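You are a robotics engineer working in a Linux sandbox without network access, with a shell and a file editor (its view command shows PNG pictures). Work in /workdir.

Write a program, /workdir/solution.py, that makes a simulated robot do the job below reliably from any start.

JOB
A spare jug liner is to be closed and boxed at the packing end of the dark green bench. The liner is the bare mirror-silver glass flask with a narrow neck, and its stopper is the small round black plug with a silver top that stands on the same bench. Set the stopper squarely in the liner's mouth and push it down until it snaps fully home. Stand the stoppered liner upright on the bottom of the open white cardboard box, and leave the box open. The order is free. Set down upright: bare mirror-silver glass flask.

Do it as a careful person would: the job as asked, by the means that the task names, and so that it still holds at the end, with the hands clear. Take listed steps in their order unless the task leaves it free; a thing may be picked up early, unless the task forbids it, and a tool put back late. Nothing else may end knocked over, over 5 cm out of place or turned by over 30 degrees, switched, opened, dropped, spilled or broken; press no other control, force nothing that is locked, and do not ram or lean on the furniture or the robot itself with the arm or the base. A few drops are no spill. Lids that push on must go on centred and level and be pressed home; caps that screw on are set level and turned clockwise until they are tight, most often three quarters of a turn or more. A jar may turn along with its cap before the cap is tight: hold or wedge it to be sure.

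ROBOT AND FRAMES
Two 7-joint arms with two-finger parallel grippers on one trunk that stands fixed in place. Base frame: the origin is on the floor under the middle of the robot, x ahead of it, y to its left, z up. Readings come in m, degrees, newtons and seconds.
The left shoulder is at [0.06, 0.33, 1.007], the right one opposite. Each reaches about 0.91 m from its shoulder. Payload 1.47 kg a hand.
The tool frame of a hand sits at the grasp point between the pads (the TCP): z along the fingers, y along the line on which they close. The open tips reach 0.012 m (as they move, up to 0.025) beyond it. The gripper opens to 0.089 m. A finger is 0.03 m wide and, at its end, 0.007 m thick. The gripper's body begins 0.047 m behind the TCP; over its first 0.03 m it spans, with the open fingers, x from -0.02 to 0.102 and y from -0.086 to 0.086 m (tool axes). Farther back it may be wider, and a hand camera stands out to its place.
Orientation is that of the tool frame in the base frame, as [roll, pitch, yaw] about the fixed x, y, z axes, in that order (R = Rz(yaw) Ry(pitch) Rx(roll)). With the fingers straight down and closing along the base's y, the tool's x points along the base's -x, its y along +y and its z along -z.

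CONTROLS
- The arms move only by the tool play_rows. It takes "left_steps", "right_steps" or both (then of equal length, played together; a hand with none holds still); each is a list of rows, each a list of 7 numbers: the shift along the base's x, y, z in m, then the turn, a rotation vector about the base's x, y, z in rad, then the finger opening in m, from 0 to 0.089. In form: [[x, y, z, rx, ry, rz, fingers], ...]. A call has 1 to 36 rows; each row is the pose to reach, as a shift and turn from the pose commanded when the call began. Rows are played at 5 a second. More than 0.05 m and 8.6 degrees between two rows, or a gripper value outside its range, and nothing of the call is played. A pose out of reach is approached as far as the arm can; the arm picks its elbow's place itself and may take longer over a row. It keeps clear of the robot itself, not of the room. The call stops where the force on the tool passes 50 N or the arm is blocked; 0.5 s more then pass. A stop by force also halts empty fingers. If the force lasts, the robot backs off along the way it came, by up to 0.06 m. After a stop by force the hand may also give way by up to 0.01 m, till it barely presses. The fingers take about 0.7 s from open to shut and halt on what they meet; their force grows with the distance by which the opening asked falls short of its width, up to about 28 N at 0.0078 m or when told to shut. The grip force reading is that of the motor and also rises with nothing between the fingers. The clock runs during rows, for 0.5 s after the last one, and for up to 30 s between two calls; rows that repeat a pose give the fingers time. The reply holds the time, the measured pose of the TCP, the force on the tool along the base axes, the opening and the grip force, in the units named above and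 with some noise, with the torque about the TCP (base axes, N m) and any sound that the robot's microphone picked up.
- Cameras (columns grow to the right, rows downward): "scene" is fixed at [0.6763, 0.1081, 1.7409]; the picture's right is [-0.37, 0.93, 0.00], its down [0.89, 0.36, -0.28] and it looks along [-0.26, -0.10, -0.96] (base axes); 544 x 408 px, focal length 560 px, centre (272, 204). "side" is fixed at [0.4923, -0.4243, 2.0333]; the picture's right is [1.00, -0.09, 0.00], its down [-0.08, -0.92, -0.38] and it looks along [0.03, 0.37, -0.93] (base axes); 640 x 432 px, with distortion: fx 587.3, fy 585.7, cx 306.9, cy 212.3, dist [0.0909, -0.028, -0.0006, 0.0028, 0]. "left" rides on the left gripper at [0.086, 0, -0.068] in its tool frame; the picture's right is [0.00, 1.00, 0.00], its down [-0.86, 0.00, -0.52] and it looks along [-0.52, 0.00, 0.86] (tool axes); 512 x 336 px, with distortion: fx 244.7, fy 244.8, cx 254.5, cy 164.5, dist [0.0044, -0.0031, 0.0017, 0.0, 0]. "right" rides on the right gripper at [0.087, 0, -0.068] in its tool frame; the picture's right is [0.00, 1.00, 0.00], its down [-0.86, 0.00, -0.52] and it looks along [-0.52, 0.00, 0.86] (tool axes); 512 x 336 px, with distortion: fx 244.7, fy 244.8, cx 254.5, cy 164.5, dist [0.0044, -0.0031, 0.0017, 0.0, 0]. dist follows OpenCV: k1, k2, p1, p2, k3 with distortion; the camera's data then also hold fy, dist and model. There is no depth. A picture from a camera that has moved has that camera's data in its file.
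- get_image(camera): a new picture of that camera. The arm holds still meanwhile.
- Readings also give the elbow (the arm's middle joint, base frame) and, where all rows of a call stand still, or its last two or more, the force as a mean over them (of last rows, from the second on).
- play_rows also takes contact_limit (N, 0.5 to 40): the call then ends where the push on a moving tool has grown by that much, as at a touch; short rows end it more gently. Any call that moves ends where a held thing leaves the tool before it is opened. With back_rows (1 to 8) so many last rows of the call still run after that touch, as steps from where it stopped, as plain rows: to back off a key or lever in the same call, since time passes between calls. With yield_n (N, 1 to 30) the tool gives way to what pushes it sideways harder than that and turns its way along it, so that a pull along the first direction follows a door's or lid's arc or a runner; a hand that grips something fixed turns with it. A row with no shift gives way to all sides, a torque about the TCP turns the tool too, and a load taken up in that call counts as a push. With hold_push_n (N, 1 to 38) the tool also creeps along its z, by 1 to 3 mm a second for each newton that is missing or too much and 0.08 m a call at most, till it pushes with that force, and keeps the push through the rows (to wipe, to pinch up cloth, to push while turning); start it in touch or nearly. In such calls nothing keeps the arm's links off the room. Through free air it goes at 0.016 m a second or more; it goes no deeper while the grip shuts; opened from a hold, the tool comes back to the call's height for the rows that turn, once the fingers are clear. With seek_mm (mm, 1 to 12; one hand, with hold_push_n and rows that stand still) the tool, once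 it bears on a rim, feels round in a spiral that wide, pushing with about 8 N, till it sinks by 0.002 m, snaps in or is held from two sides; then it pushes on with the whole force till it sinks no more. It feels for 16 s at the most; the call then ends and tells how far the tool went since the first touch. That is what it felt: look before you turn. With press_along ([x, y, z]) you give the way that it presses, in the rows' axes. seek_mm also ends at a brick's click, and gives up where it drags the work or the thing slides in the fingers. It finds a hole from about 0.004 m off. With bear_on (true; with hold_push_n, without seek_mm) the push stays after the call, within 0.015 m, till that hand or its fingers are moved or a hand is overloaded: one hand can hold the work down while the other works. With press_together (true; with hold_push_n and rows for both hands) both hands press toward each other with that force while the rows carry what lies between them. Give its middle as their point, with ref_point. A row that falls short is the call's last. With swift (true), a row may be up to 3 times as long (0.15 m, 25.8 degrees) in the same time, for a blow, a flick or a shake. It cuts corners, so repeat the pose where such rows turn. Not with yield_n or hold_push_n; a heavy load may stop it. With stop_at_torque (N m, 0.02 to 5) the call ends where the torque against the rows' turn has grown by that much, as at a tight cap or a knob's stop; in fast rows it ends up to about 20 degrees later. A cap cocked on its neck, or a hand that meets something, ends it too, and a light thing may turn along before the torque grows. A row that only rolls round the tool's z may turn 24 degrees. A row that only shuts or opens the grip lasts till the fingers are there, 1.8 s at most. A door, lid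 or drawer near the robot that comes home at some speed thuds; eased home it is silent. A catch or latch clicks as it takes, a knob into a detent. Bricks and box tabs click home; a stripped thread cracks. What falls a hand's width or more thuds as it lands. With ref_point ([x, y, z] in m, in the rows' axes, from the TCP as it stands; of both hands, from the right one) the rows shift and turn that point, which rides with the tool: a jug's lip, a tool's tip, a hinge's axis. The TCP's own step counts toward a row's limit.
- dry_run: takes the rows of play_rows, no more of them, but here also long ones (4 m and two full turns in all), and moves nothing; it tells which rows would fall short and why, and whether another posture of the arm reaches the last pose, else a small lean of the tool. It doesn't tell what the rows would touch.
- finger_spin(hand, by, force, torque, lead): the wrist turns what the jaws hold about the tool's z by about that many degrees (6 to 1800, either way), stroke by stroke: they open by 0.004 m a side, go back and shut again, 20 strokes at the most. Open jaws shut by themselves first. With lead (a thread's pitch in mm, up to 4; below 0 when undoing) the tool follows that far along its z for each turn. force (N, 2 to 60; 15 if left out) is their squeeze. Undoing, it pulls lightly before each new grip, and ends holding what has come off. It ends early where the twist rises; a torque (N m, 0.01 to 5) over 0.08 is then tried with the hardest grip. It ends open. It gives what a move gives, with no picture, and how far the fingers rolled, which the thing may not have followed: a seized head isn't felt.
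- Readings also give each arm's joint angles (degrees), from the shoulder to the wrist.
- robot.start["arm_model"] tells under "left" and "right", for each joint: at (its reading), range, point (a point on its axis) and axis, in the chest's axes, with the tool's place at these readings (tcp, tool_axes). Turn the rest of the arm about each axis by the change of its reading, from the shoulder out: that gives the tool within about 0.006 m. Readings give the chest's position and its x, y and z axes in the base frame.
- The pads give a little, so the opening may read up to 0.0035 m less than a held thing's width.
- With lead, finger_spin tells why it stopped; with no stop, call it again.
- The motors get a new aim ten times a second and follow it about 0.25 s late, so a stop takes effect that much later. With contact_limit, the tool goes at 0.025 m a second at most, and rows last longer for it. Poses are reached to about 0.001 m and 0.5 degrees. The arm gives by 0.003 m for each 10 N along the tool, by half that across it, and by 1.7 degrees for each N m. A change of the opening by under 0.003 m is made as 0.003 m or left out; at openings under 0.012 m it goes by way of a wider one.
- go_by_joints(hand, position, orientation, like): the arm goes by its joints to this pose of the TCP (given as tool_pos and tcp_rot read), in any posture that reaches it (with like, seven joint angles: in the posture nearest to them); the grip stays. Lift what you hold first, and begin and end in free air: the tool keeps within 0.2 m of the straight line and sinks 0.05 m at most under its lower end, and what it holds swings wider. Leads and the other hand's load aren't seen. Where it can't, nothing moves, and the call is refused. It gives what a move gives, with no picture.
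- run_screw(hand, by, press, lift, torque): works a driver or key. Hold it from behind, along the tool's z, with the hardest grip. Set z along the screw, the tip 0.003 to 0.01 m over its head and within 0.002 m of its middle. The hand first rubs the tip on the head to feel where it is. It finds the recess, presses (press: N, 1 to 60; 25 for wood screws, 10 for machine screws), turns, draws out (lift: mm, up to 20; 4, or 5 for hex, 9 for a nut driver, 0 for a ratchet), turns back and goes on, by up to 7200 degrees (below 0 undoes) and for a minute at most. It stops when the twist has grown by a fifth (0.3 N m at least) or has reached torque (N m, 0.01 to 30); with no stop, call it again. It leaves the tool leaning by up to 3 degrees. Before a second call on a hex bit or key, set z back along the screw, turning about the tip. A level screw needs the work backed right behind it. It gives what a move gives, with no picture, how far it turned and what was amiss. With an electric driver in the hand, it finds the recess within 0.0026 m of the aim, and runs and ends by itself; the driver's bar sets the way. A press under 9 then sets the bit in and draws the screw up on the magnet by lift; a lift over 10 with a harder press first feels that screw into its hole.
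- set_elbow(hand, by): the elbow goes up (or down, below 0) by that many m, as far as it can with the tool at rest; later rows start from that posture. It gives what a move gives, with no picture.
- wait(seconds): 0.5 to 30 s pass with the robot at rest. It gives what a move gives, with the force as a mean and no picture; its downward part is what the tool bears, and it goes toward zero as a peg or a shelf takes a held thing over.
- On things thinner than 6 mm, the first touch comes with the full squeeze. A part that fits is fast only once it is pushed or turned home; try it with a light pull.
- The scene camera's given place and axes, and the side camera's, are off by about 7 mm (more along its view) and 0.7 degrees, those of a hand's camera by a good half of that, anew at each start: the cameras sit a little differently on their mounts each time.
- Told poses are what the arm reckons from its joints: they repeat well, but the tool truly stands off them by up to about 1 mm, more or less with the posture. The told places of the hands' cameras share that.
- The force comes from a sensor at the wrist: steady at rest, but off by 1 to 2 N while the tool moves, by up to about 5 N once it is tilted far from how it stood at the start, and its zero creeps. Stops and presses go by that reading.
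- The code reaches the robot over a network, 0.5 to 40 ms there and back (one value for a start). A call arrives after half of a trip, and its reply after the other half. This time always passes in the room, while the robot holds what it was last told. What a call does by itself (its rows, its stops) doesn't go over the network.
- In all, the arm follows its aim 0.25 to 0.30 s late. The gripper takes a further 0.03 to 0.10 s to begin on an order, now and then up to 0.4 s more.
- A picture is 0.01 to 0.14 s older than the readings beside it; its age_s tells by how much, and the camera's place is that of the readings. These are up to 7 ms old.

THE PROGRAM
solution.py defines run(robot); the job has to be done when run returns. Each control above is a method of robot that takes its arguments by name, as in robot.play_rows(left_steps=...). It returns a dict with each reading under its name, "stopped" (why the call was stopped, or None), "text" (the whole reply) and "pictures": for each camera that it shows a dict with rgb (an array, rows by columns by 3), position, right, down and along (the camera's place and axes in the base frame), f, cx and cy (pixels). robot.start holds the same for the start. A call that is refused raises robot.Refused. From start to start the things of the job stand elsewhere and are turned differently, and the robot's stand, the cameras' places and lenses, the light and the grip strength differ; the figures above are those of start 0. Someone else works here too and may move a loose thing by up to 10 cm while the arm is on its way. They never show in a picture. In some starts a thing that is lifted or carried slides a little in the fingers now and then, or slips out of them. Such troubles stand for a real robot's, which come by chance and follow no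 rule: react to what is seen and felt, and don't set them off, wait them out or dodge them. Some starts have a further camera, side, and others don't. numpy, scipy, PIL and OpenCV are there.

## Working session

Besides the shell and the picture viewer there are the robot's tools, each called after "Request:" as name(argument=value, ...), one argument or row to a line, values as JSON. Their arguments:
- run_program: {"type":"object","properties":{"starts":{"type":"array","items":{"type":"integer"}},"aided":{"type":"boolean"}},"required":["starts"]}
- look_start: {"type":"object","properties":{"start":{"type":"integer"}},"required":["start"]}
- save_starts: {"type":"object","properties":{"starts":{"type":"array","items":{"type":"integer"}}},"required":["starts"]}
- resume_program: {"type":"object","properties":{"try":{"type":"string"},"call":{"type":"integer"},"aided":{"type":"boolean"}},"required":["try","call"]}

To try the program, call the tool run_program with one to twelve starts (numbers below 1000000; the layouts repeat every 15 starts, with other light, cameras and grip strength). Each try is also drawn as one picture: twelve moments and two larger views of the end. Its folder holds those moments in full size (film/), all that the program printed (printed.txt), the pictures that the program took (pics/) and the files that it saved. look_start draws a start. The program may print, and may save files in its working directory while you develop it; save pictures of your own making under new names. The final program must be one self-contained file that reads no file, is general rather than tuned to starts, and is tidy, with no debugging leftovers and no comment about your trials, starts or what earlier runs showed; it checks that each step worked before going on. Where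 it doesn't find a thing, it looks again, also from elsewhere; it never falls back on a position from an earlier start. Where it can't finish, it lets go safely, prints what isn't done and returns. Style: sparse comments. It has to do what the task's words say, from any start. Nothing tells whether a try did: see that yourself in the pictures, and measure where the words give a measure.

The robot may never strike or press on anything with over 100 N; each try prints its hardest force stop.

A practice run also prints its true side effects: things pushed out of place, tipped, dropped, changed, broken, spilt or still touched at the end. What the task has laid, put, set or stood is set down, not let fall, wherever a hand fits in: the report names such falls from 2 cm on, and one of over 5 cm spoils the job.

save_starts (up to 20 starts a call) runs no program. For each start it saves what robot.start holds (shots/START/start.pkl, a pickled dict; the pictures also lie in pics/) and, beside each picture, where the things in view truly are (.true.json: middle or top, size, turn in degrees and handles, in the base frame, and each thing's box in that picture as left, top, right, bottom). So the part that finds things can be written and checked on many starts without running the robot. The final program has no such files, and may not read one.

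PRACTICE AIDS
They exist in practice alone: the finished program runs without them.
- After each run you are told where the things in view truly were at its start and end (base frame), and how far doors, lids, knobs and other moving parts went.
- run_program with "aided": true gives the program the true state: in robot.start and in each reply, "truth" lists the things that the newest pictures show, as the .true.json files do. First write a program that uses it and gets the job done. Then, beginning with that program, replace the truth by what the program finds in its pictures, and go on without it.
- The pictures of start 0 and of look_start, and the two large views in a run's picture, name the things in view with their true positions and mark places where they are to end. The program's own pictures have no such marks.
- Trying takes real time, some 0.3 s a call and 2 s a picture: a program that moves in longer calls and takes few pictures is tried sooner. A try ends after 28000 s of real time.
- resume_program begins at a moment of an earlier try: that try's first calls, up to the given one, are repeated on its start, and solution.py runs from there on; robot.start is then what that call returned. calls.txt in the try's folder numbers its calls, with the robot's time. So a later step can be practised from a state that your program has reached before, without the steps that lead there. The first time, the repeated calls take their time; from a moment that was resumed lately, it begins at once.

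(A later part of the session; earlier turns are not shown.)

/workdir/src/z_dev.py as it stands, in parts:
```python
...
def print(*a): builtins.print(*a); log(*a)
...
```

Request:
run_program(
  starts=[92,93,94,95,96,97,98,99,100,101,102,103],
)

```text
start 92: the program ran to its end; ended at 174 s after 93 calls; force stops 0; side effects: none; picture: runs/059_start92/film.png
truly, at the start (base frame, m): bare glass liner middle [0.552, 0.036, 0.825], turned -81.0 degrees; gift box top [0.685, -0.228, 0.753], turned 160.0 degrees; jug box right flap middle [0.575, -0.189, 0.993], turned to 40.0 degrees (shut -90.0, open 40.0); jug box back flap middle [0.655, -0.312, 1.002], turned to 25.0 degrees (shut -90.0, open 35.0); jug box front flap middle [0.717, -0.139, 0.998], turned to 35.0 degrees (shut -90.0, open 35.0); jug box middle [0.685, -0.228, 0.859], turned 160.0 degrees; jug box left flap middle [0.795, -0.267, 0.993], turned to 40.0 degrees (shut -90.0, open 40.0); jug stopper middle [0.6, 0.24, 0.777], turned -90.0 degrees; tape dispenser middle [0.72, -0.38, 0.786], turned 0.0 degrees
truly, at the end (base frame, m): bare glass liner middle [0.686, -0.228, 0.828], turned 147.0 degrees; gift box top [0.685, -0.228, 0.753], turned 160.0 degrees; jug box right flap middle [0.575, -0.189, 0.993], turned to 40.0 degrees (shut -90.0, open 40.0); jug box back flap middle [0.655, -0.312, 1.002], turned to 25.0 degrees (shut -90.0, open 35.0); jug stopper middle [0.686, -0.228, 0.919], turned 150.0 degrees
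truly, parts that move: jug box right flap turns from -90 (shut) to 40 (open) degrees: 40 at the start, 40 to 40 on the way, 40 at the end; jug box back flap turns from -90 (shut) to 35 (open) degrees: 25 at the start, 25 to 25 on the way, 25 at the end; jug box front flap turns from -90 (shut) to 35 (open) degrees: 35 at the start, 35 to 35 on the way, 35 at the end; jug box left flap turns from -90 (shut) to 40 (open) degrees: 40 at the start, 40 to 40 on the way, 40 at the end
Done: the stoppered liner stands upright in the open box.

start 93: the program ran to its end; ended at 307 s after 152 calls; force stops 0; side effects: none; picture: runs/059_start93/film.png
truly, at the start (base frame, m): bare glass liner middle [0.576, 0.051, 0.825], turned -152.0 degrees; gift box top [0.596, -0.22, 0.753], turned -74.0 degrees; jug box front flap middle [0.505, -0.246, 0.998], turned to 35.0 degrees (shut -90.0, open 35.0); jug box left flap middle [0.564, -0.108, 0.993], turned to 40.0 degrees (shut -90.0, open 40.0); jug box back flap middle [0.681, -0.196, 1.002], turned to 25.0 degrees (shut -90.0, open 35.0); jug box right flap middle [0.628, -0.332, 0.993], turned to 40.0 degrees (shut -90.0, open 40.0); jug box middle [0.596, -0.22, 0.859], turned -74.0 degrees; jug stopper middle [0.6, 0.19, 0.777], turned -90.0 degrees; silicone seal ring middle [0.748, 0.331, 0.922], turned -127.0 degrees; vacuum jug middle [0.743, 0.316, 0.852], turned 70.0 degrees; vacuum jug's liner middle [0.748, 0.331, 0.844], turned -127.0 degrees; silicone seal ring middle [0.699, 0.478, 0.923], turned 50.0 degrees; vacuum jug middle [0.708, 0.465, 0.852], turned 125.0 degrees; leak test card middle [0.73, 0.15, 0.75], turned -93.0 degrees; vacuum jug's liner middle [0.699, 0.478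, 0.845], turned 50.0 degrees; packing paper middle [0.664, 0.44, 0.75], its own corners [[0.514, 0.62, 0.75], [0.514, 0.26, 0.75], [0.814, 0.26, 0.75], [0.814, 0.62, 0.75]], 100% lying open
truly, at the end (base frame, m): bare glass liner middle [0.595, -0.22, 0.828], turned 127.0 degrees; gift box top [0.596, -0.22, 0.753], turned -74.0 degrees; jug box front flap middle [0.505, -0.246, 0.998], turned to 35.0 degrees (shut -90.0, open 35.0); jug box right flap middle [0.628, -0.332, 0.993], turned to 40.0 degrees (shut -90.0, open 40.0); jug box left flap middle [0.564, -0.108, 0.993], turned to 40.0 degrees (shut -90.0, open 40.0); jug stopper middle [0.595, -0.22, 0.919], turned -137.0 degrees; jug box back flap middle [0.681, -0.196, 1.002], turned to 25.0 degrees (shut -90.0, open 35.0); jug box middle [0.596, -0.22, 0.859], turned -74.0 degrees
truly, parts that move: jug box front flap turns from -90 (shut) to 35 (open) degrees: 35 at the start, 35 to 35 on the way, 35 at the end; jug box left flap turns from -90 (shut) to 40 (open) degrees: 40 at the start, 40 to 40 on the way, 40 at the end; jug box back flap turns from -90 (shut) to 35 (open) degrees: 25 at the start, 25 to 25 on the way, 25 at the end; jug box right flap turns from -90 (shut) to 40 (open) degrees: 40 at the start, 40 to 40 on the way, 40 at the end
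Setback: a thing is not where it was seen before.
Done: the stoppered liner stands upright in the open box.

start 94: the program ran to its end; ended at 194 s after 94 calls; force stops 0; side effects: none; picture: runs/059_start94/film.png
truly, at the start (base frame, m): bare glass liner middle [0.565, 0.014, 0.825], turned 3.0 degrees; gift box top [0.538, -0.24, 0.753], turned -70.0 degrees; jug box left flap middle [0.498, -0.131, 0.993], turned to 40.0 degrees (shut -90.0, open 40.0); jug box front flap middle [0.45, -0.272, 0.998], turned to 35.0 degrees (shut -90.0, open 35.0); jug box back flap middle [0.621, -0.21, 1.002], turned to 25.0 degrees (shut -90.0, open 35.0); jug box right flap middle [0.578, -0.35, 0.993], turned to 40.0 degrees (shut -90.0, open 40.0); jug box middle [0.538, -0.24, 0.859], turned -70.0 degrees; jug stopper middle [0.55, 0.19, 0.777], turned -90.0 degrees; silicone seal ring middle [0.698, 0.331, 0.922], turned -127.0 degrees; vacuum jug middle [0.693, 0.316, 0.852], turned 70.0 degrees; vacuum jug's liner middle [0.698, 0.331, 0.844], turned -127.0 degrees; silicone seal ring middle [0.649, 0.478, 0.923], turned 50.0 degrees; leak test card middle [0.68, 0.15, 0.75], turned -93.0 degrees; vacuum jug middle [0.658, 0.465, 0.852], turned 125.0 degrees; vacuum jug's liner middle [0.649, 0.478, 0.845], turned 50.0 degrees; jug base middle [0.698, 0.331, 0.759], turned 70.0 degrees
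truly, at the end (base frame, m): bare glass liner middle [0.538, -0.241, 0.828], turned 100.0 degrees; gift box top [0.538, -0.24, 0.753], turned -70.0 degrees; jug box front flap middle [0.45, -0.272, 0.998], turned to 35.0 degrees (shut -90.0, open 35.0); jug box right flap middle [0.578, -0.35, 0.993], turned to 40.0 degrees (shut -90.0, open 40.0); jug box left flap middle [0.498, -0.131, 0.993], turned to 40.0 degrees (shut -90.0, open 40.0); jug stopper middle [0.538, -0.24, 0.919], turned 11.0 degrees; jug box back flap middle [0.621, -0.21, 1.002], turned to 25.0 degrees (shut -90.0, open 35.0); jug box middle [0.538, -0.24, 0.859], turned -70.0 degrees; silicone seal ring middle [0.649, 0.478, 0.923], turned 50.0 degrees; silicone seal ring middle [0.698, 0.331, 0.922], turned -127.0 degrees
truly, parts that move: jug box left flap turns from -90 (shut) to 40 (open) degrees: 40 at the start, 40 to 40 on the way, 40 at the end; jug box front flap turns from -90 (shut) to 35 (open) degrees: 35 at the start, 35 to 35 on the way, 35 at the end; jug box back flap turns from -90 (shut) to 35 (open) degrees: 25 at the start, 25 to 25 on the way, 25 at the end; jug box right flap turns from -90 (shut) to 40 (open) degrees: 40 at the start, 40 to 40 on the way, 40 at the end
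Done: the stoppered liner stands upright in the open box.

start 95: the program ran to its end; ended at 168 s after 86 calls; force stops 0; side effects: none; picture: runs/059_start95/film.png
truly, at the start (base frame, m): bare glass liner middle [0.511, -0.023, 0.825], turned -88.0 degrees; gift box top [0.549, -0.223, 0.753], turned -61.0 degrees; jug box front flap middle [0.466, -0.268, 0.998], turned to 35.0 degrees (shut -90.0, open 35.0); jug box left flap middle [0.493, -0.121, 0.993], turned to 40.0 degrees (shut -90.0, open 40.0); jug box right flap middle [0.605, -0.325, 0.993], turned to 40.0 degrees (shut -90.0, open 40.0); jug box back flap middle [0.627, -0.181, 1.002], turned to 25.0 degrees (shut -90.0, open 35.0); jug box middle [0.549, -0.223, 0.859], turned -61.0 degrees; jug stopper middle [0.55, 0.14, 0.777], turned -90.0 degrees; silicone seal ring middle [0.698, 0.281, 0.922], turned -127.0 degrees; vacuum jug middle [0.693, 0.266, 0.852], turned 70.0 degrees; vacuum jug's liner middle [0.698, 0.281, 0.844], turned -127.0 degrees
truly, at the end (base frame, m): bare glass liner middle [0.546, -0.222, 0.828], turned -65.0 degrees; gift box top [0.549, -0.223, 0.753], turned -61.0 degrees; jug box front flap middle [0.466, -0.268, 0.998], turned to 35.0 degrees (shut -90.0, open 35.0); jug box left flap middle [0.493, -0.121, 0.993], turned to 40.0 degrees (shut -90.0, open 40.0); jug box right flap middle [0.605, -0.325, 0.993], turned to 40.0 degrees (shut -90.0, open 40.0); jug stopper middle [0.546, -0.222, 0.919], turned -163.0 degrees; jug box back flap middle [0.627, -0.18, 1.002], turned to 25.0 degrees (shut -90.0, open 35.0); jug box middle [0.549, -0.223, 0.859], turned -61.0 degrees; silicone seal ring middle [0.649, 0.428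, 0.923], turned 50.0 degrees; silicone seal ring middle [0.698, 0.281, 0.922], turned -127.0 degrees; vacuum jug middle [0.658, 0.415, 0.852], turned 125.0 degrees
truly, parts that move: jug box front flap turns from -90 (shut) to 35 (open) degrees: 35 at the start, 35 to 35 on the way, 35 at the end; jug box left flap turns from -90 (shut) to 40 (open) degrees: 40 at the start, 40 to 40 on the way, 40 at the end; jug box right flap turns from -90 (shut) to 40 (open) degrees: 40 at the start, 40 to 40 on the way, 40 at the end; jug box back flap turns from -90 (shut) to 35 (open) degrees: 25 at the start, 25 to 25 on the way, 25 at the end
Done: the stoppered liner stands upright in the open box.

start 96: the program ran to its end; ended at 182 s after 96 calls; force stops 0; side effects: none; picture: runs/059_start96/film.png
truly, at the start (base frame, m): bare glass liner middle [0.6, 0.027, 0.825], turned -144.0 degrees; gift box top [0.619, -0.216, 0.753], turned -67.0 degrees; jug box left flap middle [0.572, -0.109, 0.993], turned to 40.0 degrees (shut -90.0, open 40.0); jug box front flap middle [0.533, -0.254, 0.998], turned to 35.0 degrees (shut -90.0, open 35.0); jug stopper middle [0.55, 0.24, 0.777], turned -90.0 degrees; jug box back flap middle [0.7, -0.181, 1.002], turned to 25.0 degrees (shut -90.0, open 35.0); silicone seal ring middle [0.698, 0.381, 0.922], turned -127.0 degrees; jug box right flap middle [0.665, -0.323, 0.993], turned to 40.0 degrees (shut -90.0, open 40.0); jug box middle [0.619, -0.216, 0.859], turned -67.0 degrees; vacuum jug middle [0.693, 0.366, 0.852], turned 70.0 degrees; vacuum jug's liner middle [0.698, 0.381, 0.844], turned -127.0 degrees; leak test card middle [0.68, 0.2, 0.75], turned -93.0 degrees; silicone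 seal ring middle [0.649, 0.528, 0.923], turned 50.0 degrees; vacuum jug middle [0.658, 0.515, 0.852], turned 125.0 degrees
truly, at the end (base frame, m): bare glass liner middle [0.619, -0.218, 0.828], turned -136.0 degrees; jug box front flap middle [0.533, -0.254, 0.998], turned to 35.0 degrees (shut -90.0, open 35.0); jug box left flap middle [0.572, -0.109, 0.993], turned to 40.0 degrees (shut -90.0, open 40.0); jug box right flap middle [0.665, -0.323, 0.993], turned to 40.0 degrees (shut -90.0, open 40.0); jug stopper middle [0.619, -0.218, 0.919], turned -62.0 degrees; jug box back flap middle [0.7, -0.181, 1.002], turned to 25.0 degrees (shut -90.0, open 35.0); silicone seal ring middle [0.698, 0.381, 0.922], turned -127.0 degrees; jug box middle [0.619, -0.216, 0.859], turned -67.0 degrees; silicone seal ring middle [0.649, 0.528, 0.923], turned 50.0 degrees
truly, parts that move: jug box left flap turns from -90 (shut) to 40 (open) degrees: 40 at the start, 40 to 40 on the way, 40 at the end; jug box front flap turns from -90 (shut) to 35 (open) degrees: 35 at the start, 35 to 35 on the way, 35 at the end; jug box back flap turns from -90 (shut) to 35 (open) degrees: 25 at the start, 25 to 25 on the way, 25 at the end; jug box right flap turns from -90 (shut) to 40 (open) degrees: 40 at the start, 40 to 40 on the way, 40 at the end
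Done: the stoppered liner stands upright in the open box.

start 97: the program ran to its end; ended at 179 s after 94 calls; force stops 0; side effects: none; picture: runs/059_start97/film.png
truly, at the start (base frame, m): bare glass liner middle [0.608, -0.06, 0.825], turned 50.0 degrees; gift box top [0.597, -0.315, 0.753], turned -14.0 degrees; jug box left flap middle [0.484, -0.287, 0.993], turned to 40.0 degrees (shut -90.0, open 40.0); jug box back flap middle [0.619, -0.229, 1.002], turned to 25.0 degrees (shut -90.0, open 35.0); jug box front flap middle [0.574, -0.406, 0.998], turned to 35.0 degrees (shut -90.0, open 35.0); jug box middle [0.597, -0.315, 0.859], turned -14.0 degrees; jug box right flap middle [0.71, -0.344, 0.993], turned to 40.0 degrees (shut -90.0, open 40.0); jug stopper middle [0.6, 0.14, 0.777], turned -90.0 degrees
truly, at the end (base frame, m): bare glass liner middle [0.596, -0.316, 0.828], turned -35.0 degrees; gift box top [0.597, -0.315, 0.753], turned -14.0 degrees; jug box left flap middle [0.484, -0.287, 0.993], turned to 40.0 degrees (shut -90.0, open 40.0); jug box front flap middle [0.574, -0.406, 0.998], turned to 35.0 degrees (shut -90.0, open 35.0); jug box back flap middle [0.619, -0.229, 1.002], turned to 25.0 degrees (shut -90.0, open 35.0); jug stopper middle [0.596, -0.316, 0.919], turned 169.0 degrees; jug box middle [0.597, -0.315, 0.859], turned -14.0 degrees; jug box right flap middle [0.71, -0.344, 0.993], turned to 40.0 degrees (shut -90.0, open 40.0); silicone seal ring middle [0.699, 0.428, 0.923], turned 50.0 degrees
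truly, parts that move: jug box left flap turns from -90 (shut) to 40 (open) degrees: 40 at the start, 40 to 40 on the way, 40 at the end; jug box back flap turns from -90 (shut) to 35 (open) degrees: 25 at the start, 25 to 25 on the way, 25 at the end; jug box front flap turns from -90 (shut) to 35 (open) degrees: 35 at the start, 35 to 35 on the way, 35 at the end; jug box right flap turns from -90 (shut) to 40 (open) degrees: 40 at the start, 40 to 40 on the way, 40 at the end
Done: the stoppered liner stands upright in the open box.

start 98: the program ran to its end; ended at 299 s after 151 calls; force stops 0; side effects: none; picture: runs/059_start98/film.png
truly, at the start (base frame, m): bare glass liner middle [0.583, 0.077, 0.825], turned 167.0 degrees; gift box top [0.729, -0.223, 0.753], turned 99.0 degrees; jug box back flap middle [0.641, -0.237, 1.002], turned to 25.0 degrees (shut -90.0, open 35.0); jug stopper middle [0.6, 0.24, 0.777], turned -90.0 degrees; jug box right flap middle [0.711, -0.108, 0.993], turned to 40.0 degrees (shut -90.0, open 40.0); vacuum jug middle [0.743, 0.366, 0.852], turned 70.0 degrees; jug box left flap middle [0.747, -0.338, 0.993], turned to 40.0 degrees (shut -90.0, open 40.0)
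truly, at the end (base frame, m): bare glass liner middle [0.73, -0.222, 0.828], turned -2.0 degrees; jug box back flap middle [0.641, -0.237, 1.002], turned to 25.0 degrees (shut -90.0, open 35.0); jug box left flap middle [0.747, -0.338, 0.993], turned to 40.0 degrees (shut -90.0, open 40.0)
truly, parts that move: jug box back flap turns from -90 (shut) to 35 (open) degrees: 25 at the start, 25 to 25 on the way, 25 at the end; jug box right flap turns from -90 (shut) to 40 (open) degrees: 40 at the start, 40 to 40 on the way, 40 at the end; jug box left flap turns from -90 (shut) to 40 (open) degrees: 40 at the start, 40 to 40 on the way, 40 at the end; jug box front flap turns from -90 (shut) to 35 (open) degrees: 35 at the start, 35 to 35 on the way, 35 at the end
Setback: a thing is not where it was seen before.
Done: the stoppered liner stands upright in the open box.

start 99: the program ran to its end; ended at 188 s after 94 calls; force stops 0; side effects: none; picture: runs/059_start99/film.png
truly, at the start (base frame, m): bare glass liner middle [0.553, 0.019, 0.825], turned -6.0 degrees; gift box top [0.675, -0.176, 0.753], turned -72.0 degrees; jug box front flap middle [0.585, -0.205, 0.998], turned to 35.0 degrees (shut -90.0, open 35.0); jug box left flap middle [0.639, -0.065, 0.993], turned to 40.0 degrees (shut -90.0, open 40.0); jug box right flap middle [0.711, -0.287, 0.993], turned to 40.0 degrees (shut -90.0, open 40.0); jug box middle [0.675, -0.176, 0.859], turned -72.0 degrees; jug box back flap middle [0.759, -0.149, 1.002], turned to 25.0 degrees (shut -90.0, open 35.0); jug stopper middle [0.6, 0.24, 0.777], turned -90.0 degrees; silicone seal ring middle [0.748, 0.381, 0.922], turned -127.0 degrees; vacuum jug middle [0.743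, 0.366, 0.852], turned 70.0 degrees; vacuum jug's liner middle [0.748, 0.381, 0.844], turned -127.0 degrees; silicone seal ring middle [0.699, 0.528, 0.923], turned 50.0 degrees
truly, at the end (base frame, m): bare glass liner middle [0.673, -0.175, 0.828], turned 93.0 degrees; gift box top [0.675, -0.176, 0.753], turned -72.0 degrees; jug box front flap middle [0.585, -0.205, 0.998], turned to 35.0 degrees (shut -90.0, open 35.0); jug box right flap middle [0.711, -0.287, 0.993], turned to 40.0 degrees (shut -90.0, open 40.0); jug box left flap middle [0.639, -0.065, 0.993], turned to 40.0 degrees (shut -90.0, open 40.0); jug stopper middle [0.673, -0.175, 0.919], turned 31.0 degrees
truly, parts that move: jug box front flap turns from -90 (shut) to 35 (open) degrees: 35 at the start, 35 to 35 on the way, 35 at the end; jug box left flap turns from -90 (shut) to 40 (open) degrees: 40 at the start, 40 to 40 on the way, 40 at the end; jug box right flap turns from -90 (shut) to 40 (open) degrees: 40 at the start, 40 to 40 on the way, 40 at the end; jug box back flap turns from -90 (shut) to 35 (open) degrees: 25 at the start, 25 to 25 on the way, 25 at the end
Done: the stoppered liner stands upright in the open box.

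start 100: the program ran to its end; ended at 277 s after 148 calls; force stops 0; side effects: none; picture: runs/059_start100/film.png
truly, at the start (base frame, m): bare glass liner middle [0.592, 0.069, 0.825], turned -108.0 degrees; gift box top [0.702, -0.226, 0.753], turned -22.0 degrees; jug box left flap middle [0.594, -0.183, 0.993], turned to 40.0 degrees (shut -90.0, open 40.0); jug box front flap middle [0.667, -0.314, 0.998], turned to 35.0 degrees (shut -90.0, open 35.0); jug box back flap middle [0.735, -0.144, 1.002], turned to 25.0 degrees (shut -90.0, open 35.0); jug box middle [0.702, -0.226, 0.859], turned -22.0 degrees; jug box right flap middle [0.811, -0.269, 0.993], turned to 40.0 degrees (shut -90.0, open 40.0); jug stopper middle [0.6, 0.24, 0.777], turned -90.0 degrees
truly, at the end (base frame, m): bare glass liner middle [0.704, -0.225, 0.828], turned -105.0 degrees; gift box top [0.702, -0.226, 0.753], turned -22.0 degrees; jug box left flap middle [0.594, -0.183, 0.993], turned to 40.0 degrees (shut -90.0, open 40.0); jug box front flap middle [0.667, -0.314, 0.998], turned to 35.0 degrees (shut -90.0, open 35.0); jug stopper middle [0.704, -0.225, 0.919], turned -44.0 degrees
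truly, parts that move: jug box left flap turns from -90 (shut) to 40 (open) degrees: 40 at the start, 40 to 40 on the way, 40 at the end; jug box front flap turns from -90 (shut) to 35 (open) degrees: 35 at the start, 35 to 35 on the way, 35 at the end; jug box back flap turns from -90 (shut) to 35 (open) degrees: 25 at the start, 25 to 25 on the way, 25 at the end; jug box right flap turns from -90 (shut) to 40 (open) degrees: 40 at the start, 40 to 40 on the way, 40 at the end
Setback: a thing is not where it was seen before.
Done: the stoppered liner stands upright in the open box.

start 101: the program ran to its end; ended at 187 s after 96 calls; force stops 0; side effects: none; picture: runs/059_start101/film.png
truly, at the start (base frame, m): bare glass liner middle [0.546, -0.02, 0.825], turned 167.0 degrees; gift box top [0.646, -0.279, 0.753], turned 81.0 degrees; jug box back flap middle [0.558, -0.265, 1.002], turned to 25.0 degrees (shut -90.0, open 35.0); jug box right flap middle [0.665, -0.164, 0.993], turned to 40.0 degrees (shut -90.0, open 40.0); jug box left flap middle [0.627, -0.394, 0.993], turned to 40.0 degrees (shut -90.0, open 40.0); jug stopper middle [0.6, 0.19, 0.777], turned -90.0 degrees; jug box middle [0.646, -0.279, 0.859], turned 81.0 degrees; jug box front flap middle [0.739, -0.294, 0.998], turned to 35.0 degrees (shut -90.0, open 35.0)
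truly, at the end (base frame, m): bare glass liner middle [0.646, -0.278, 0.828], turned -40.0 degrees; gift box top [0.646, -0.279, 0.753], turned 81.0 degrees; jug box back flap middle [0.558, -0.265, 1.002], turned to 25.0 degrees (shut -90.0, open 35.0); jug box left flap middle [0.627, -0.394, 0.993], turned to 40.0 degrees (shut -90.0, open 40.0); jug stopper middle [0.646, -0.278, 0.919], turned 41.0 degrees; jug box right flap middle [0.665, -0.164, 0.993], turned to 40.0 degrees (shut -90.0, open 40.0); jug box front flap middle [0.739, -0.294, 0.998], turned to 35.0 degrees (shut -90.0, open 35.0); jug box middle [0.646, -0.279, 0.859], turned 81.0 degrees
truly, parts that move: jug box back flap turns from -90 (shut) to 35 (open) degrees: 25 at the start, 25 to 25 on the way, 25 at the end; jug box right flap turns from -90 (shut) to 40 (open) degrees: 40 at the start, 40 to 40 on the way, 40 at the end; jug box left flap turns from -90 (shut) to 40 (open) degrees: 40 at the start, 40 to 40 on the way, 40 at the end; jug box front flap turns from -90 (shut) to 35 (open) degrees: 35 at the start, 35 to 35 on the way, 35 at the end
Done: the stoppered liner stands upright in the open box.

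start 102: the program ran to its end; ended at 302 s after 143 calls; force stops 0; side effects: none; picture: runs/059_start102/film.png
truly, at the start (base frame, m): bare glass liner middle [0.564, 0.005, 0.825], turned 118.0 degrees; gift box top [0.617, -0.202, 0.753], turned 161.0 degrees; jug box right flap middle [0.507, -0.165, 0.993], turned to 40.0 degrees (shut -90.0, open 40.0); jug box back flap middle [0.588, -0.286, 1.002], turned to 25.0 degrees (shut -90.0, open 35.0); jug box front flap middle [0.647, -0.113, 0.998], turned to 35.0 degrees (shut -90.0, open 35.0); jug stopper middle [0.6, 0.14, 0.777], turned -90.0 degrees; jug box middle [0.617, -0.202, 0.859], turned 161.0 degrees; jug box left flap middle [0.727, -0.24, 0.993], turned to 40.0 degrees (shut -90.0, open 40.0); silicone seal ring middle [0.748, 0.281, 0.922], turned -127.0 degrees; vacuum jug middle [0.743, 0.266, 0.852], turned 70.0 degrees; vacuum jug's liner middle [0.748, 0.281, 0.844], turned -127.0 degrees; silicone seal ring middle [0.699, 0.428, 0.923], turned 50.0 degrees; leak test card middle [0.73, 0.1, 0.75], turned -93.0 degrees; vacuum jug middle [0.708, 0.415, 0.852], turned 125.0 degrees; vacuum jug's liner middle [0.699, 0.428, 0.845], turned 50.0 degrees; packing paper middle [0.664, 0.39, 0.75], its own corners [[0.514, 0.57, 0.75], [0.514, 0.21, 0.75], [0.814, 0.21, 0.75], [0.814, 0.57, 0.75]], 100% lying open
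truly, at the end (base frame, m): bare glass liner middle [0.614, -0.205, 0.828], turned 44.0 degrees; gift box top [0.616, -0.204, 0.753], turned 162.0 degrees; jug box right flap middle [0.505, -0.168, 0.993], turned to 40.0 degrees (shut -90.0, open 40.0); jug box back flap middle [0.589, -0.288, 1.002], turned to 25.0 degrees (shut -90.0, open 35.0); jug stopper middle [0.614, -0.205, 0.919], turned 177.0 degrees; jug box front flap middle [0.645, -0.114, 0.998], turned to 35.0 degrees (shut -90.0, open 35.0); jug box left flap middle [0.727, -0.239, 0.993], turned to 40.0 degrees (shut -90.0, open 40.0); jug box middle [0.616, -0.204, 0.859], turned 162.0 degrees; silicone seal ring middle [0.699, 0.428, 0.923], turned 50.0 degrees
truly, parts that move: jug box right flap turns from -90 (shut) to 40 (open) degrees: 40 at the start, 40 to 40 on the way, 40 at the end; jug box back flap turns from -90 (shut) to 35 (open) degrees: 25 at the start, 25 to 25 on the way, 25 at the end; jug box front flap turns from -90 (shut) to 35 (open) degrees: 35 at the start, 35 to 35 on the way, 35 at the end; jug box left flap turns from -90 (shut) to 40 (open) degrees: 40 at the start, 40 to 40 on the way, 40 at the end
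Setback: a thing is not where it was seen before.
Done: the stoppered liner stands upright in the open box.

start 103: the program ran to its end; ended at 156 s after 83 calls; force stops 0; side effects: none; picture: runs/059_start103/film.png
truly, at the start (base frame, m): bare glass liner middle [0.6, -0.054, 0.825], turned -125.0 degrees; gift box top [0.598, -0.309, 0.753], turned -133.0 degrees; jug box front flap middle [0.529, -0.245, 0.998], turned to 35.0 degrees (shut -90.0, open 35.0); jug box right flap middle [0.518, -0.394, 0.993], turned to 40.0 degrees (shut -90.0, open 40.0); jug box left flap middle [0.678, -0.224, 0.993], turned to 40.0 degrees (shut -90.0, open 40.0); jug box middle [0.598, -0.309, 0.859], turned -133.0 degrees; jug box back flap middle [0.662, -0.37, 1.002], turned to 25.0 degrees (shut -90.0, open 35.0); jug stopper middle [0.55, 0.14, 0.777], turned -90.0 degrees; silicone seal ring middle [0.698, 0.281, 0.922], turned -127.0 degrees; marker pen middle [0.72, -0.06, 0.759], turned -80.0 degrees
truly, at the end (base frame, m): bare glass liner middle [0.6, -0.312, 0.828], turned -150.0 degrees; jug box right flap middle [0.518, -0.394, 0.993], turned to 40.0 degrees (shut -90.0, open 40.0); jug box front flap middle [0.529, -0.245, 0.998], turned to 35.0 degrees (shut -90.0, open 35.0); jug stopper middle [0.6, -0.312, 0.919], turned -112.0 degrees; jug box back flap middle [0.662, -0.37, 1.002], turned to 25.0 degrees (shut -90.0, open 35.0); jug box left flap middle [0.678, -0.224, 0.993], turned to 40.0 degrees (shut -90.0, open 40.0); silicone seal ring middle [0.649, 0.428, 0.923], turned 50.0 degrees; jug box middle [0.598, -0.309, 0.859], turned -133.0 degrees; silicone seal ring middle [0.698, 0.281, 0.922], turned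 -127.0 degrees; vacuum jug middle [0.658, 0.415, 0.852], turned 125.0 degrees
truly, parts that move: jug box front flap turns from -90 (shut) to 35 (open) degrees: 35 at the start, 35 to 35 on the way, 35 at the end; jug box right flap turns from -90 (shut) to 40 (open) degrees: 40 at the start, 40 to 40 on the way, 40 at the end; jug box left flap turns from -90 (shut) to 40 (open) degrees: 40 at the start, 40 to 40 on the way, 40 at the end; jug box back flap turns from -90 (shut) to 35 (open) degrees: 25 at the start, 25 to 25 on the way, 25 at the end
Done: the stoppered liner stands upright in the open box.
```

View /workdir/runs/059_start102/film.png

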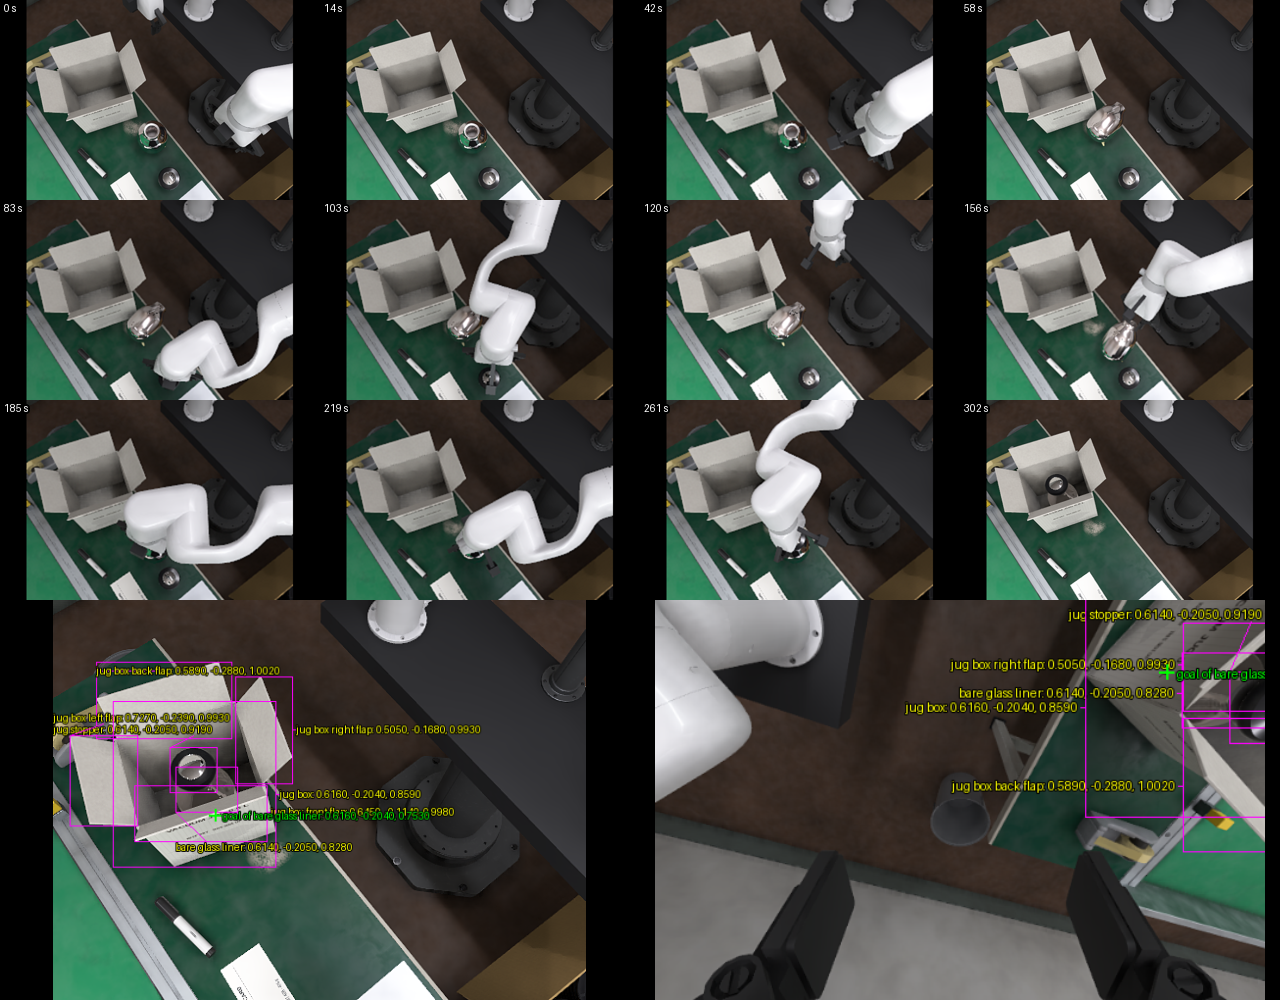

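```bash
cd /workdir; cat dev/rep.py | head -40; python dev/rep.py 059; for s in 93 98 100 102; do echo == $s; cat runs/059_start$s/printed.txt | tail -5; done; ls runs/059_start102 runs/059_start102/film
```

```text
import sys,glob,re
for r in sorted(glob.glob(f'/workdir/runs/{sys.argv[1]}_*'),key=lambda s:int(s.split('start')[-1])):
    L=open(r+'/log.txt').read().split('\n'); print(r.split('/')[-1],[l for l in L if l.startswith('cpu')],'touch',[round(float(l.split()[-1])*1000,1) for l in L if 'touch_down' in l],'take',[round(float(l.split()[-1]),1) for l in L if '] take' in l],'press',[l.split()[-1] for l in L if '] press' in l],'free',[re.findall(r"'(\w+)'",l)[0][0]+str(round(1000*float(re.findall(r'float64\((.*?)\)',l)[0]))) for l in L if 'plan_transfer' in l],'minsup',min([float(l.split()[-1][:-1]) for l in L if "fit ('Round" in l] or [9]),[float(l.split()[-1][:-1]) for l in L if "fit ('Box" in l])
    for l in L:
        if l.startswith(('ODD','Setback','While','Not')): print('    ',l[:290])
== 93
Setback: a thing is not where it was seen before.
Done: the stoppered liner stands upright in the open box.
== 98
Setback: a thing is not where it was seen before.
Done: the stoppered liner stands upright in the open box.
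== 100
Setback: a thing is not where it was seen before.
Done: the stoppered liner stands upright in the open box.
== 102
Setback: a thing is not where it was seen before.
Done: the stoppered liner stands upright in the open box.
runs/059_start102:
calls.txt
film
film.png
pics
printed.txt
solution.py

runs/059_start102/film:
00_0s.png
01_14s.png
02_42s.png
03_58s.png
04_83s.png
05_103s.png
06_120s.png
07_156s.png
08_185s.png
09_219s.png
10_261s.png
11_302s.pngTraceback (most recent call last):
  File "/workdir/dev/rep.py", line 3, in <module>
    L=open(r+'/log.txt').read().split('\n'); print(r.split('/')[-1],[l for l in L if l.startswith('cpu')],'touch',[round(float(l.split()[-1])*1000,1) for l in L if 'touch_down' in l],'take',[round(float(l.split()[-1]),1) for l in L if '] take' in l],'press',[l.split()[-1] for l in L if '] press' in l],'free',[re.findall(r"'(\w+)'",l)[0][0]+str(round(1000*float(re.findall(r'float64\((.*?)\)',l)[0]))) for l in L if 'plan_transfer' in l],'minsup',min([float(l.split()[-1][:-1]) for l in L if "fit ('Round" in l] or [9]),[float(l.split()[-1][:-1]) for l in L if "fit ('Box" in l])
      ~~~~^^^^^^^^^^^^^^
FileNotFoundError: [Errno 2] No such file or directory: '/workdir/runs/059_start92/log.txt'
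```

```bash
cd /workdir; python - <<'E'
from PIL import Image
import glob
rows=[]
for s in (93,98,100):
    im=Image.open(f'runs/059_start{s}/film.png').crop((0,0,1280,600))
    rows.append(im)
out=Image.new('RGB',(1280,1800))
for i,im in enumerate(rows): out.paste(im,(0,600*i))
out.save('dev/sheet_059.png')
E
for s in 93 98 100 102; do echo == $s; sed -n 12,30p runs/059_start$s/calls.txt | cut -c1-160; done
```

```text
== 93
12 18.4 s get_image
13 20.6 s play_rows
14 20.7 s get_image
15 23.5 s play_rows
16 24.7 s set_elbow
17 27.9 s play_rows
18 27.9 s get_image
19 30.2 s play_rows
20 30.2 s get_image
21 32.7 s play_rows
22 44.3 s play_rows
23 47.7 s play_rows
24 47.7 s get_image
25 51.9 s play_rows
26 51.9 s get_image
27 56.1 s play_rows
28 56.1 s get_image
29 58.0 s set_elbow
30 60.2 s play_rows
== 98
12 16.4 s get_image
13 19.1 s play_rows
14 20.2 s set_elbow
15 23.4 s play_rows
16 23.5 s get_image
17 25.7 s play_rows
18 25.7 s get_image
19 28.1 s play_rows
20 38.9 s play_rows
21 42.2 s play_rows
22 42.2 s get_image
23 46.3 s play_rows
24 46.3 s get_image
25 50.4 s play_rows
26 50.4 s get_image
27 53.3 s play_rows
28 53.3 s get_image
29 55.4 s play_rows
30 55.4 s get_image
== 100
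12 16.9 s get_image
13 19.1 s play_rows
14 19.1 s get_image
15 21.9 s play_rows
16 23.1 s set_elbow
17 26.3 s play_rows
18 26.3 s get_image
19 28.5 s play_rows
20 28.5 s get_image
21 30.9 s play_rows
22 39.4 s set_elbow
23 42.8 s play_rows
24 46.1 s play_rows
25 46.1 s get_image
26 50.3 s play_rows
27 50.3 s get_image
28 54.5 s play_rows
29 54.5 s get_image
30 56.2 s set_elbow
== 102
12 18.4 s get_image
13 20.6 s play_rows
14 20.6 s get_image
15 23.5 s play_rows
16 26.7 s play_rows
17 26.7 s get_image
18 28.9 s play_rows
19 28.9 s get_image
20 31.3 s play_rows
21 42.3 s play_rows
22 45.5 s play_rows
23 45.5 s get_image
24 46.7 s wait
25 49.8 s play_rows
26 51.0 s wait
27 54.4 s play_rows
28 57.5 s play_rows
29 57.5 s get_image
30 57.6 s get_image
```

View /workdir/dev/sheet_059.png

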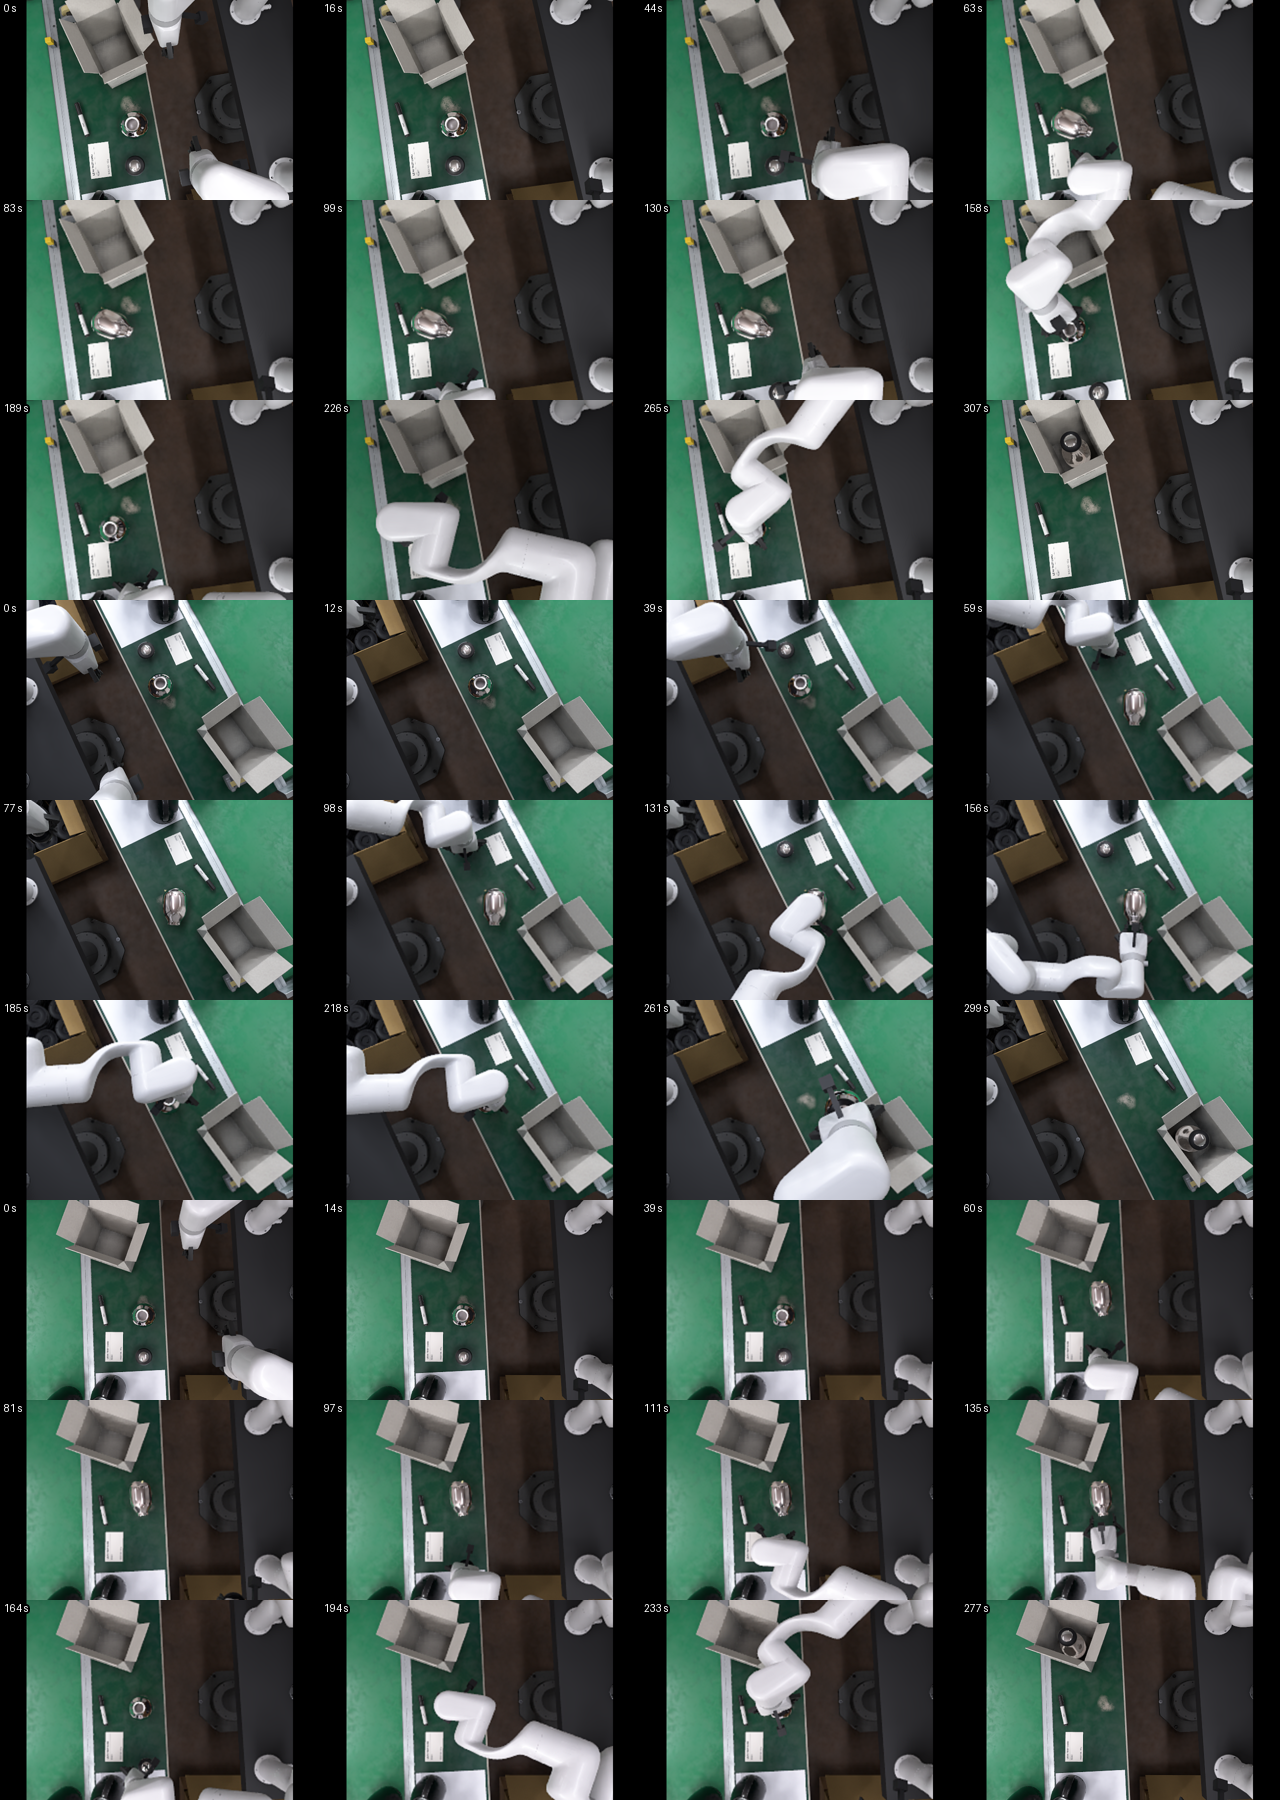

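```bash
cd /workdir; for s in 93 98 100; do echo == $s; ls runs/059_start$s/pics | grep png | sed -n 12,24p | tr '\n' ' '; echo; done; cat runs/059_start98/pics/028_left.json | head -40; cat src/z_dev.py
```

```text
== 93
032_left.png 034_left.png 038_left.png 040_left.png 045_left.png 050_left.png 057_scene.png 058_side.png 060_right.png 063_right.png 072_left.png 075_left.png 079_left.png 
== 98
030_left.png 032_left.png 035_left.png 037_left.png 042_left.png 047_left.png 054_scene.png 055_side.png 057_right.png 060_right.png 069_left.png 073_right.png 076_right.png 
== 100
033_left.png 036_left.png 039_left.png 042_left.png 047_left.png 052_left.png 058_scene.png 059_side.png 061_right.png 064_right.png 073_left.png 077_left.png 080_left.png 


import pickle, time, builtins, traceback
LOG=open('log.txt','w')
def log(*a): builtins.print(*a,file=LOG,flush=True)
def print(*a): builtins.print(*a); log(*a)
np.set_printoptions(precision=4,suppress=True,linewidth=200)
PICS=[]; JOB=[]
class Spy:
    def __init__(s, robot):
        s.r, s.start, s.Refused, s.n, s.seen = robot, robot.start, robot.Refused, 0, {}
        s.last = {}; s.note(robot.start, 'start', {})
    def note(s, r, name, k):
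        prev = s.last; s.last = {**s.last, **r}
        for t in r.get('truth', []):
            if t['name'] in ('bare glass liner', 'jug stopper', 'jug box'):
                o = s.seen.get(t['name'])
                if o and (np.linalg.norm(np.subtract(o['centre'], t['centre'])) > 0.004 or abs(o['tilt']-t['tilt'])>3):
                    rel = []
                    for h in ('left', 'right'):
                        f = lambda st, th: Rotation.from_euler('xyz', st[h + '_tcp_rot'], degrees=True).as_matrix().T @ (np.array(th['centre']) - st[h + '_tool_pos'])
                        a, b = f(prev, o), f(s.last, t); rel.append((np.linalg.norm(a - b), a.round(3), b.round(3)))
                    m = min(rel, key=lambda x: x[0])
                    if m[0] > 0.003: log('ODD', s.n, s.last['t'], t['name'], o['centre'], t['centre'], 'tilt', t['tilt'], 'yaw', o['yaw'], t['yaw'], 'L', prev['left_tool_pos'], s.last['left_tool_pos'], 'R', prev['right_tool_pos'], s.last['right_tool_pos'], m[1], m[2])
            s.seen[t['name']] = t
        if r.get('heard') or r.get('stopped'): log('   call', s.n, s.last['t'], name, r.get('heard'), 'tilt', s.seen.get('bare glass liner',{}).get('tilt'), str(r.get('stopped'))[:110])
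        if name == 'get_image':
            tag = '/'.join(f.name for f in traceback.extract_stack()[-7:-4] if f.name not in ('g', 'f'))
            PICS.append(dict(tag=tag, n=s.n, cam=k['camera'], pic=r['pictures'][k['camera']], truth=dict(s.seen), state={a: v for a, v in s.last.items() if a not in ('pictures', 'truth', 'text')}))
    def __getattr__(s, name):
        def f(**k):
            r = getattr(s.r, name)(**k); s.n += 1; s.note(r, name, k); return r
        return f
def traced(owner, name, show):
    old = owner[name] if isinstance(owner, dict) else getattr(owner, name)
    def g(*a, **k):
        r = old(*a, **k); log(f'[{SPY.n}]', name, show(r, a)); return r
    owner.__setitem__(name, g) if isinstance(owner, dict) else setattr(owner, name, g)
G = globals()
traced(G, 'fit', lambda r, a: (type(a[0]).__name__, r[0], round(float(r[1]), 2)))
traced(G, 'search', lambda r, a: np.array(r)[:3].round(3).tolist())
traced(G, 'plan_transfer', lambda r, a: (r[0].name, r[1], round(r[2], 4)))
traced(G, 'plan_view', lambda r, a: r)
traced(G, 'plan_righting', lambda r, a: [(p[0].name, p[2][1], p[2][-1]) for p in r[:3]])
traced(Hand, 'reaches', lambda r, a: (r, a[0].reading['text'][:200]))
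traced(G, 'plan_upturn', lambda r, a: r and (r[0].name, r[1], r[2]))
traced(G, 'plan_set_down', lambda r, a: r) if 0 else 0
traced(Job, 'put_back', lambda r, a: a[1].pose)
traced(G, 'find_dark_spot', lambda r, a: r)
traced(Job, 'locate_fallen', lambda r, a: (a[0].world.fallen, SPY.seen.get('bare glass liner',{}).get('centre')))
traced(Job, 'locate_tipped', lambda r, a: (a[0].world.tipped, a[0].world.stopper))
traced(Job, 'walk_round', lambda r, a: (a[1].name, r))
traced(Hand, 'grasp', lambda r, a: a[0].width)
traced(Job, 'measure_grip', lambda r, a: a[1].grip)
traced(Job, 'enter_mouth', lambda r, a: r)
traced(G, 'find_edge', lambda r, a: r)
traced(G, 'find_jugs', lambda r, a: len(r))
traced(Job, 'plan_end', lambda r, a: r)
traced(Job, 'take', lambda r, a: r)
traced(Job, 'locate', lambda r, a: (r, a[0].cameras[a[1].name].mount))
traced(Hand, 'touch_down', lambda r, a: r)
traced(Hand, 'press', lambda r, a: r)
real_run = run
old_survey = Job.survey
def limited(self):
    self.surveys = getattr(self, 'surveys', 0) + 1
    if self.surveys > 6: raise Setback('dev limit')
    old_survey(self)
Job.survey = limited
def run(robot):
    global SPY
    SPY = Spy(robot)
    try: real_run(SPY)
    finally:
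        pickle.dump(PICS, open('pics.pkl', 'wb')); log('cpu', time.process_time())cat: runs/059_start98/pics/028_left.json: No such file or directory
```

```bash
cd /workdir; python - <<'E'
from PIL import Image, ImageDraw
import glob,json
out=Image.new('RGB',(6*320,3*210))
for r,s in enumerate((93,98,100)):
    fs=sorted(glob.glob(f'runs/059_start{s}/pics/*_left.png'))
    print(s,[f.split('/')[-1][:3] for f in fs[:12]])
    i=[k for k,f in enumerate(fs) if int(f.split('/')[-1][:3])>24][0]
    for c,f in enumerate(fs[i:i+6]):
        im=Image.open(f).resize((320,210)); ImageDraw.Draw(im).text((4,4),f'{s} {f[-12:]}',fill='yellow'); out.paste(im,(320*c,210*r))
        j=json.load(open(f[:-3]+'json')); print('  ',f[-12:],{k:j[k] for k in j if k in('position','along','t')})
out.save('dev/sheet_059b.png')
E
```

```text
93 ['000', '014', '017', '029', '032', '034', '038', '040', '045', '050', '072', '075']
   029_left.png {'position': [0.6002, 0.1106, 1.0482], 'along': [-0.2063, -0.4752, -0.8554]}
   032_left.png {'position': [0.6245, 0.0179, 1.0479], 'along': [-0.4321, 0.288, -0.8545]}
   034_left.png {'position': [0.5355, 0.0075, 1.0495], 'along': [0.3547, 0.3742, -0.8569]}
   038_left.png {'position': [0.5588, 0.1535, 0.9378], 'along': [0.3928, 0.336, -0.856]}
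   040_left.png {'position': [0.5305, 0.1392, 0.9136], 'along': [0.421, 0.3019, -0.8554]}
   045_left.png {'position': [0.5303, 0.1393, 0.8636], 'along': [0.4204, 0.3023, -0.8554]}
98 ['000', '012', '014', '027', '030', '032', '035', '037', '042', '047', '069', '113']
   027_left.png {'position': [0.6029, 0.1429, 1.0485], 'along': [-0.1768, -0.4845, -0.8568]}
   030_left.png {'position': [0.6335, 0.0438, 1.0492], 'along': [-0.4395, 0.27, -0.8567]}
   032_left.png {'position': [0.5431, 0.0306, 1.0485], 'along': [0.3392, 0.3959, -0.8533]}
   035_left.png {'position': [0.57, 0.1697, 0.9239], 'along': [0.206, 0.4732, -0.8566]}
   037_left.png {'position': [0.5345, 0.1838, 0.9131], 'along': [0.3931, 0.338, -0.8551]}
   042_left.png {'position': [0.5346, 0.1838, 0.8636], 'along': [0.3933, 0.3386, -0.8548]}
100 ['000', '014', '016', '031', '033', '036', '039', '042', '047', '052', '073', '077']
   031_left.png {'position': [0.6072, 0.13, 1.0491], 'along': [-0.1833, -0.4804, -0.8577]}
   033_left.png {'position': [0.6448, 0.038, 1.0487], 'along': [-0.4404, 0.2675, -0.857]}
   036_left.png {'position': [0.5522, 0.0238, 1.0483], 'along': [0.3393, 0.3893, -0.8564]}
   039_left.png {'position': [0.5627, 0.2017, 0.938], 'along': [0.3597, 0.3732, -0.8551]}
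   042_left.png {'position': [0.5341, 0.1836, 0.9137], 'along': [0.3907, 0.3403, -0.8553]}
   047_left.png {'position': [0.5343, 0.1839, 0.8639], 'along': [0.3905, 0.3402, -0.8554]}
```

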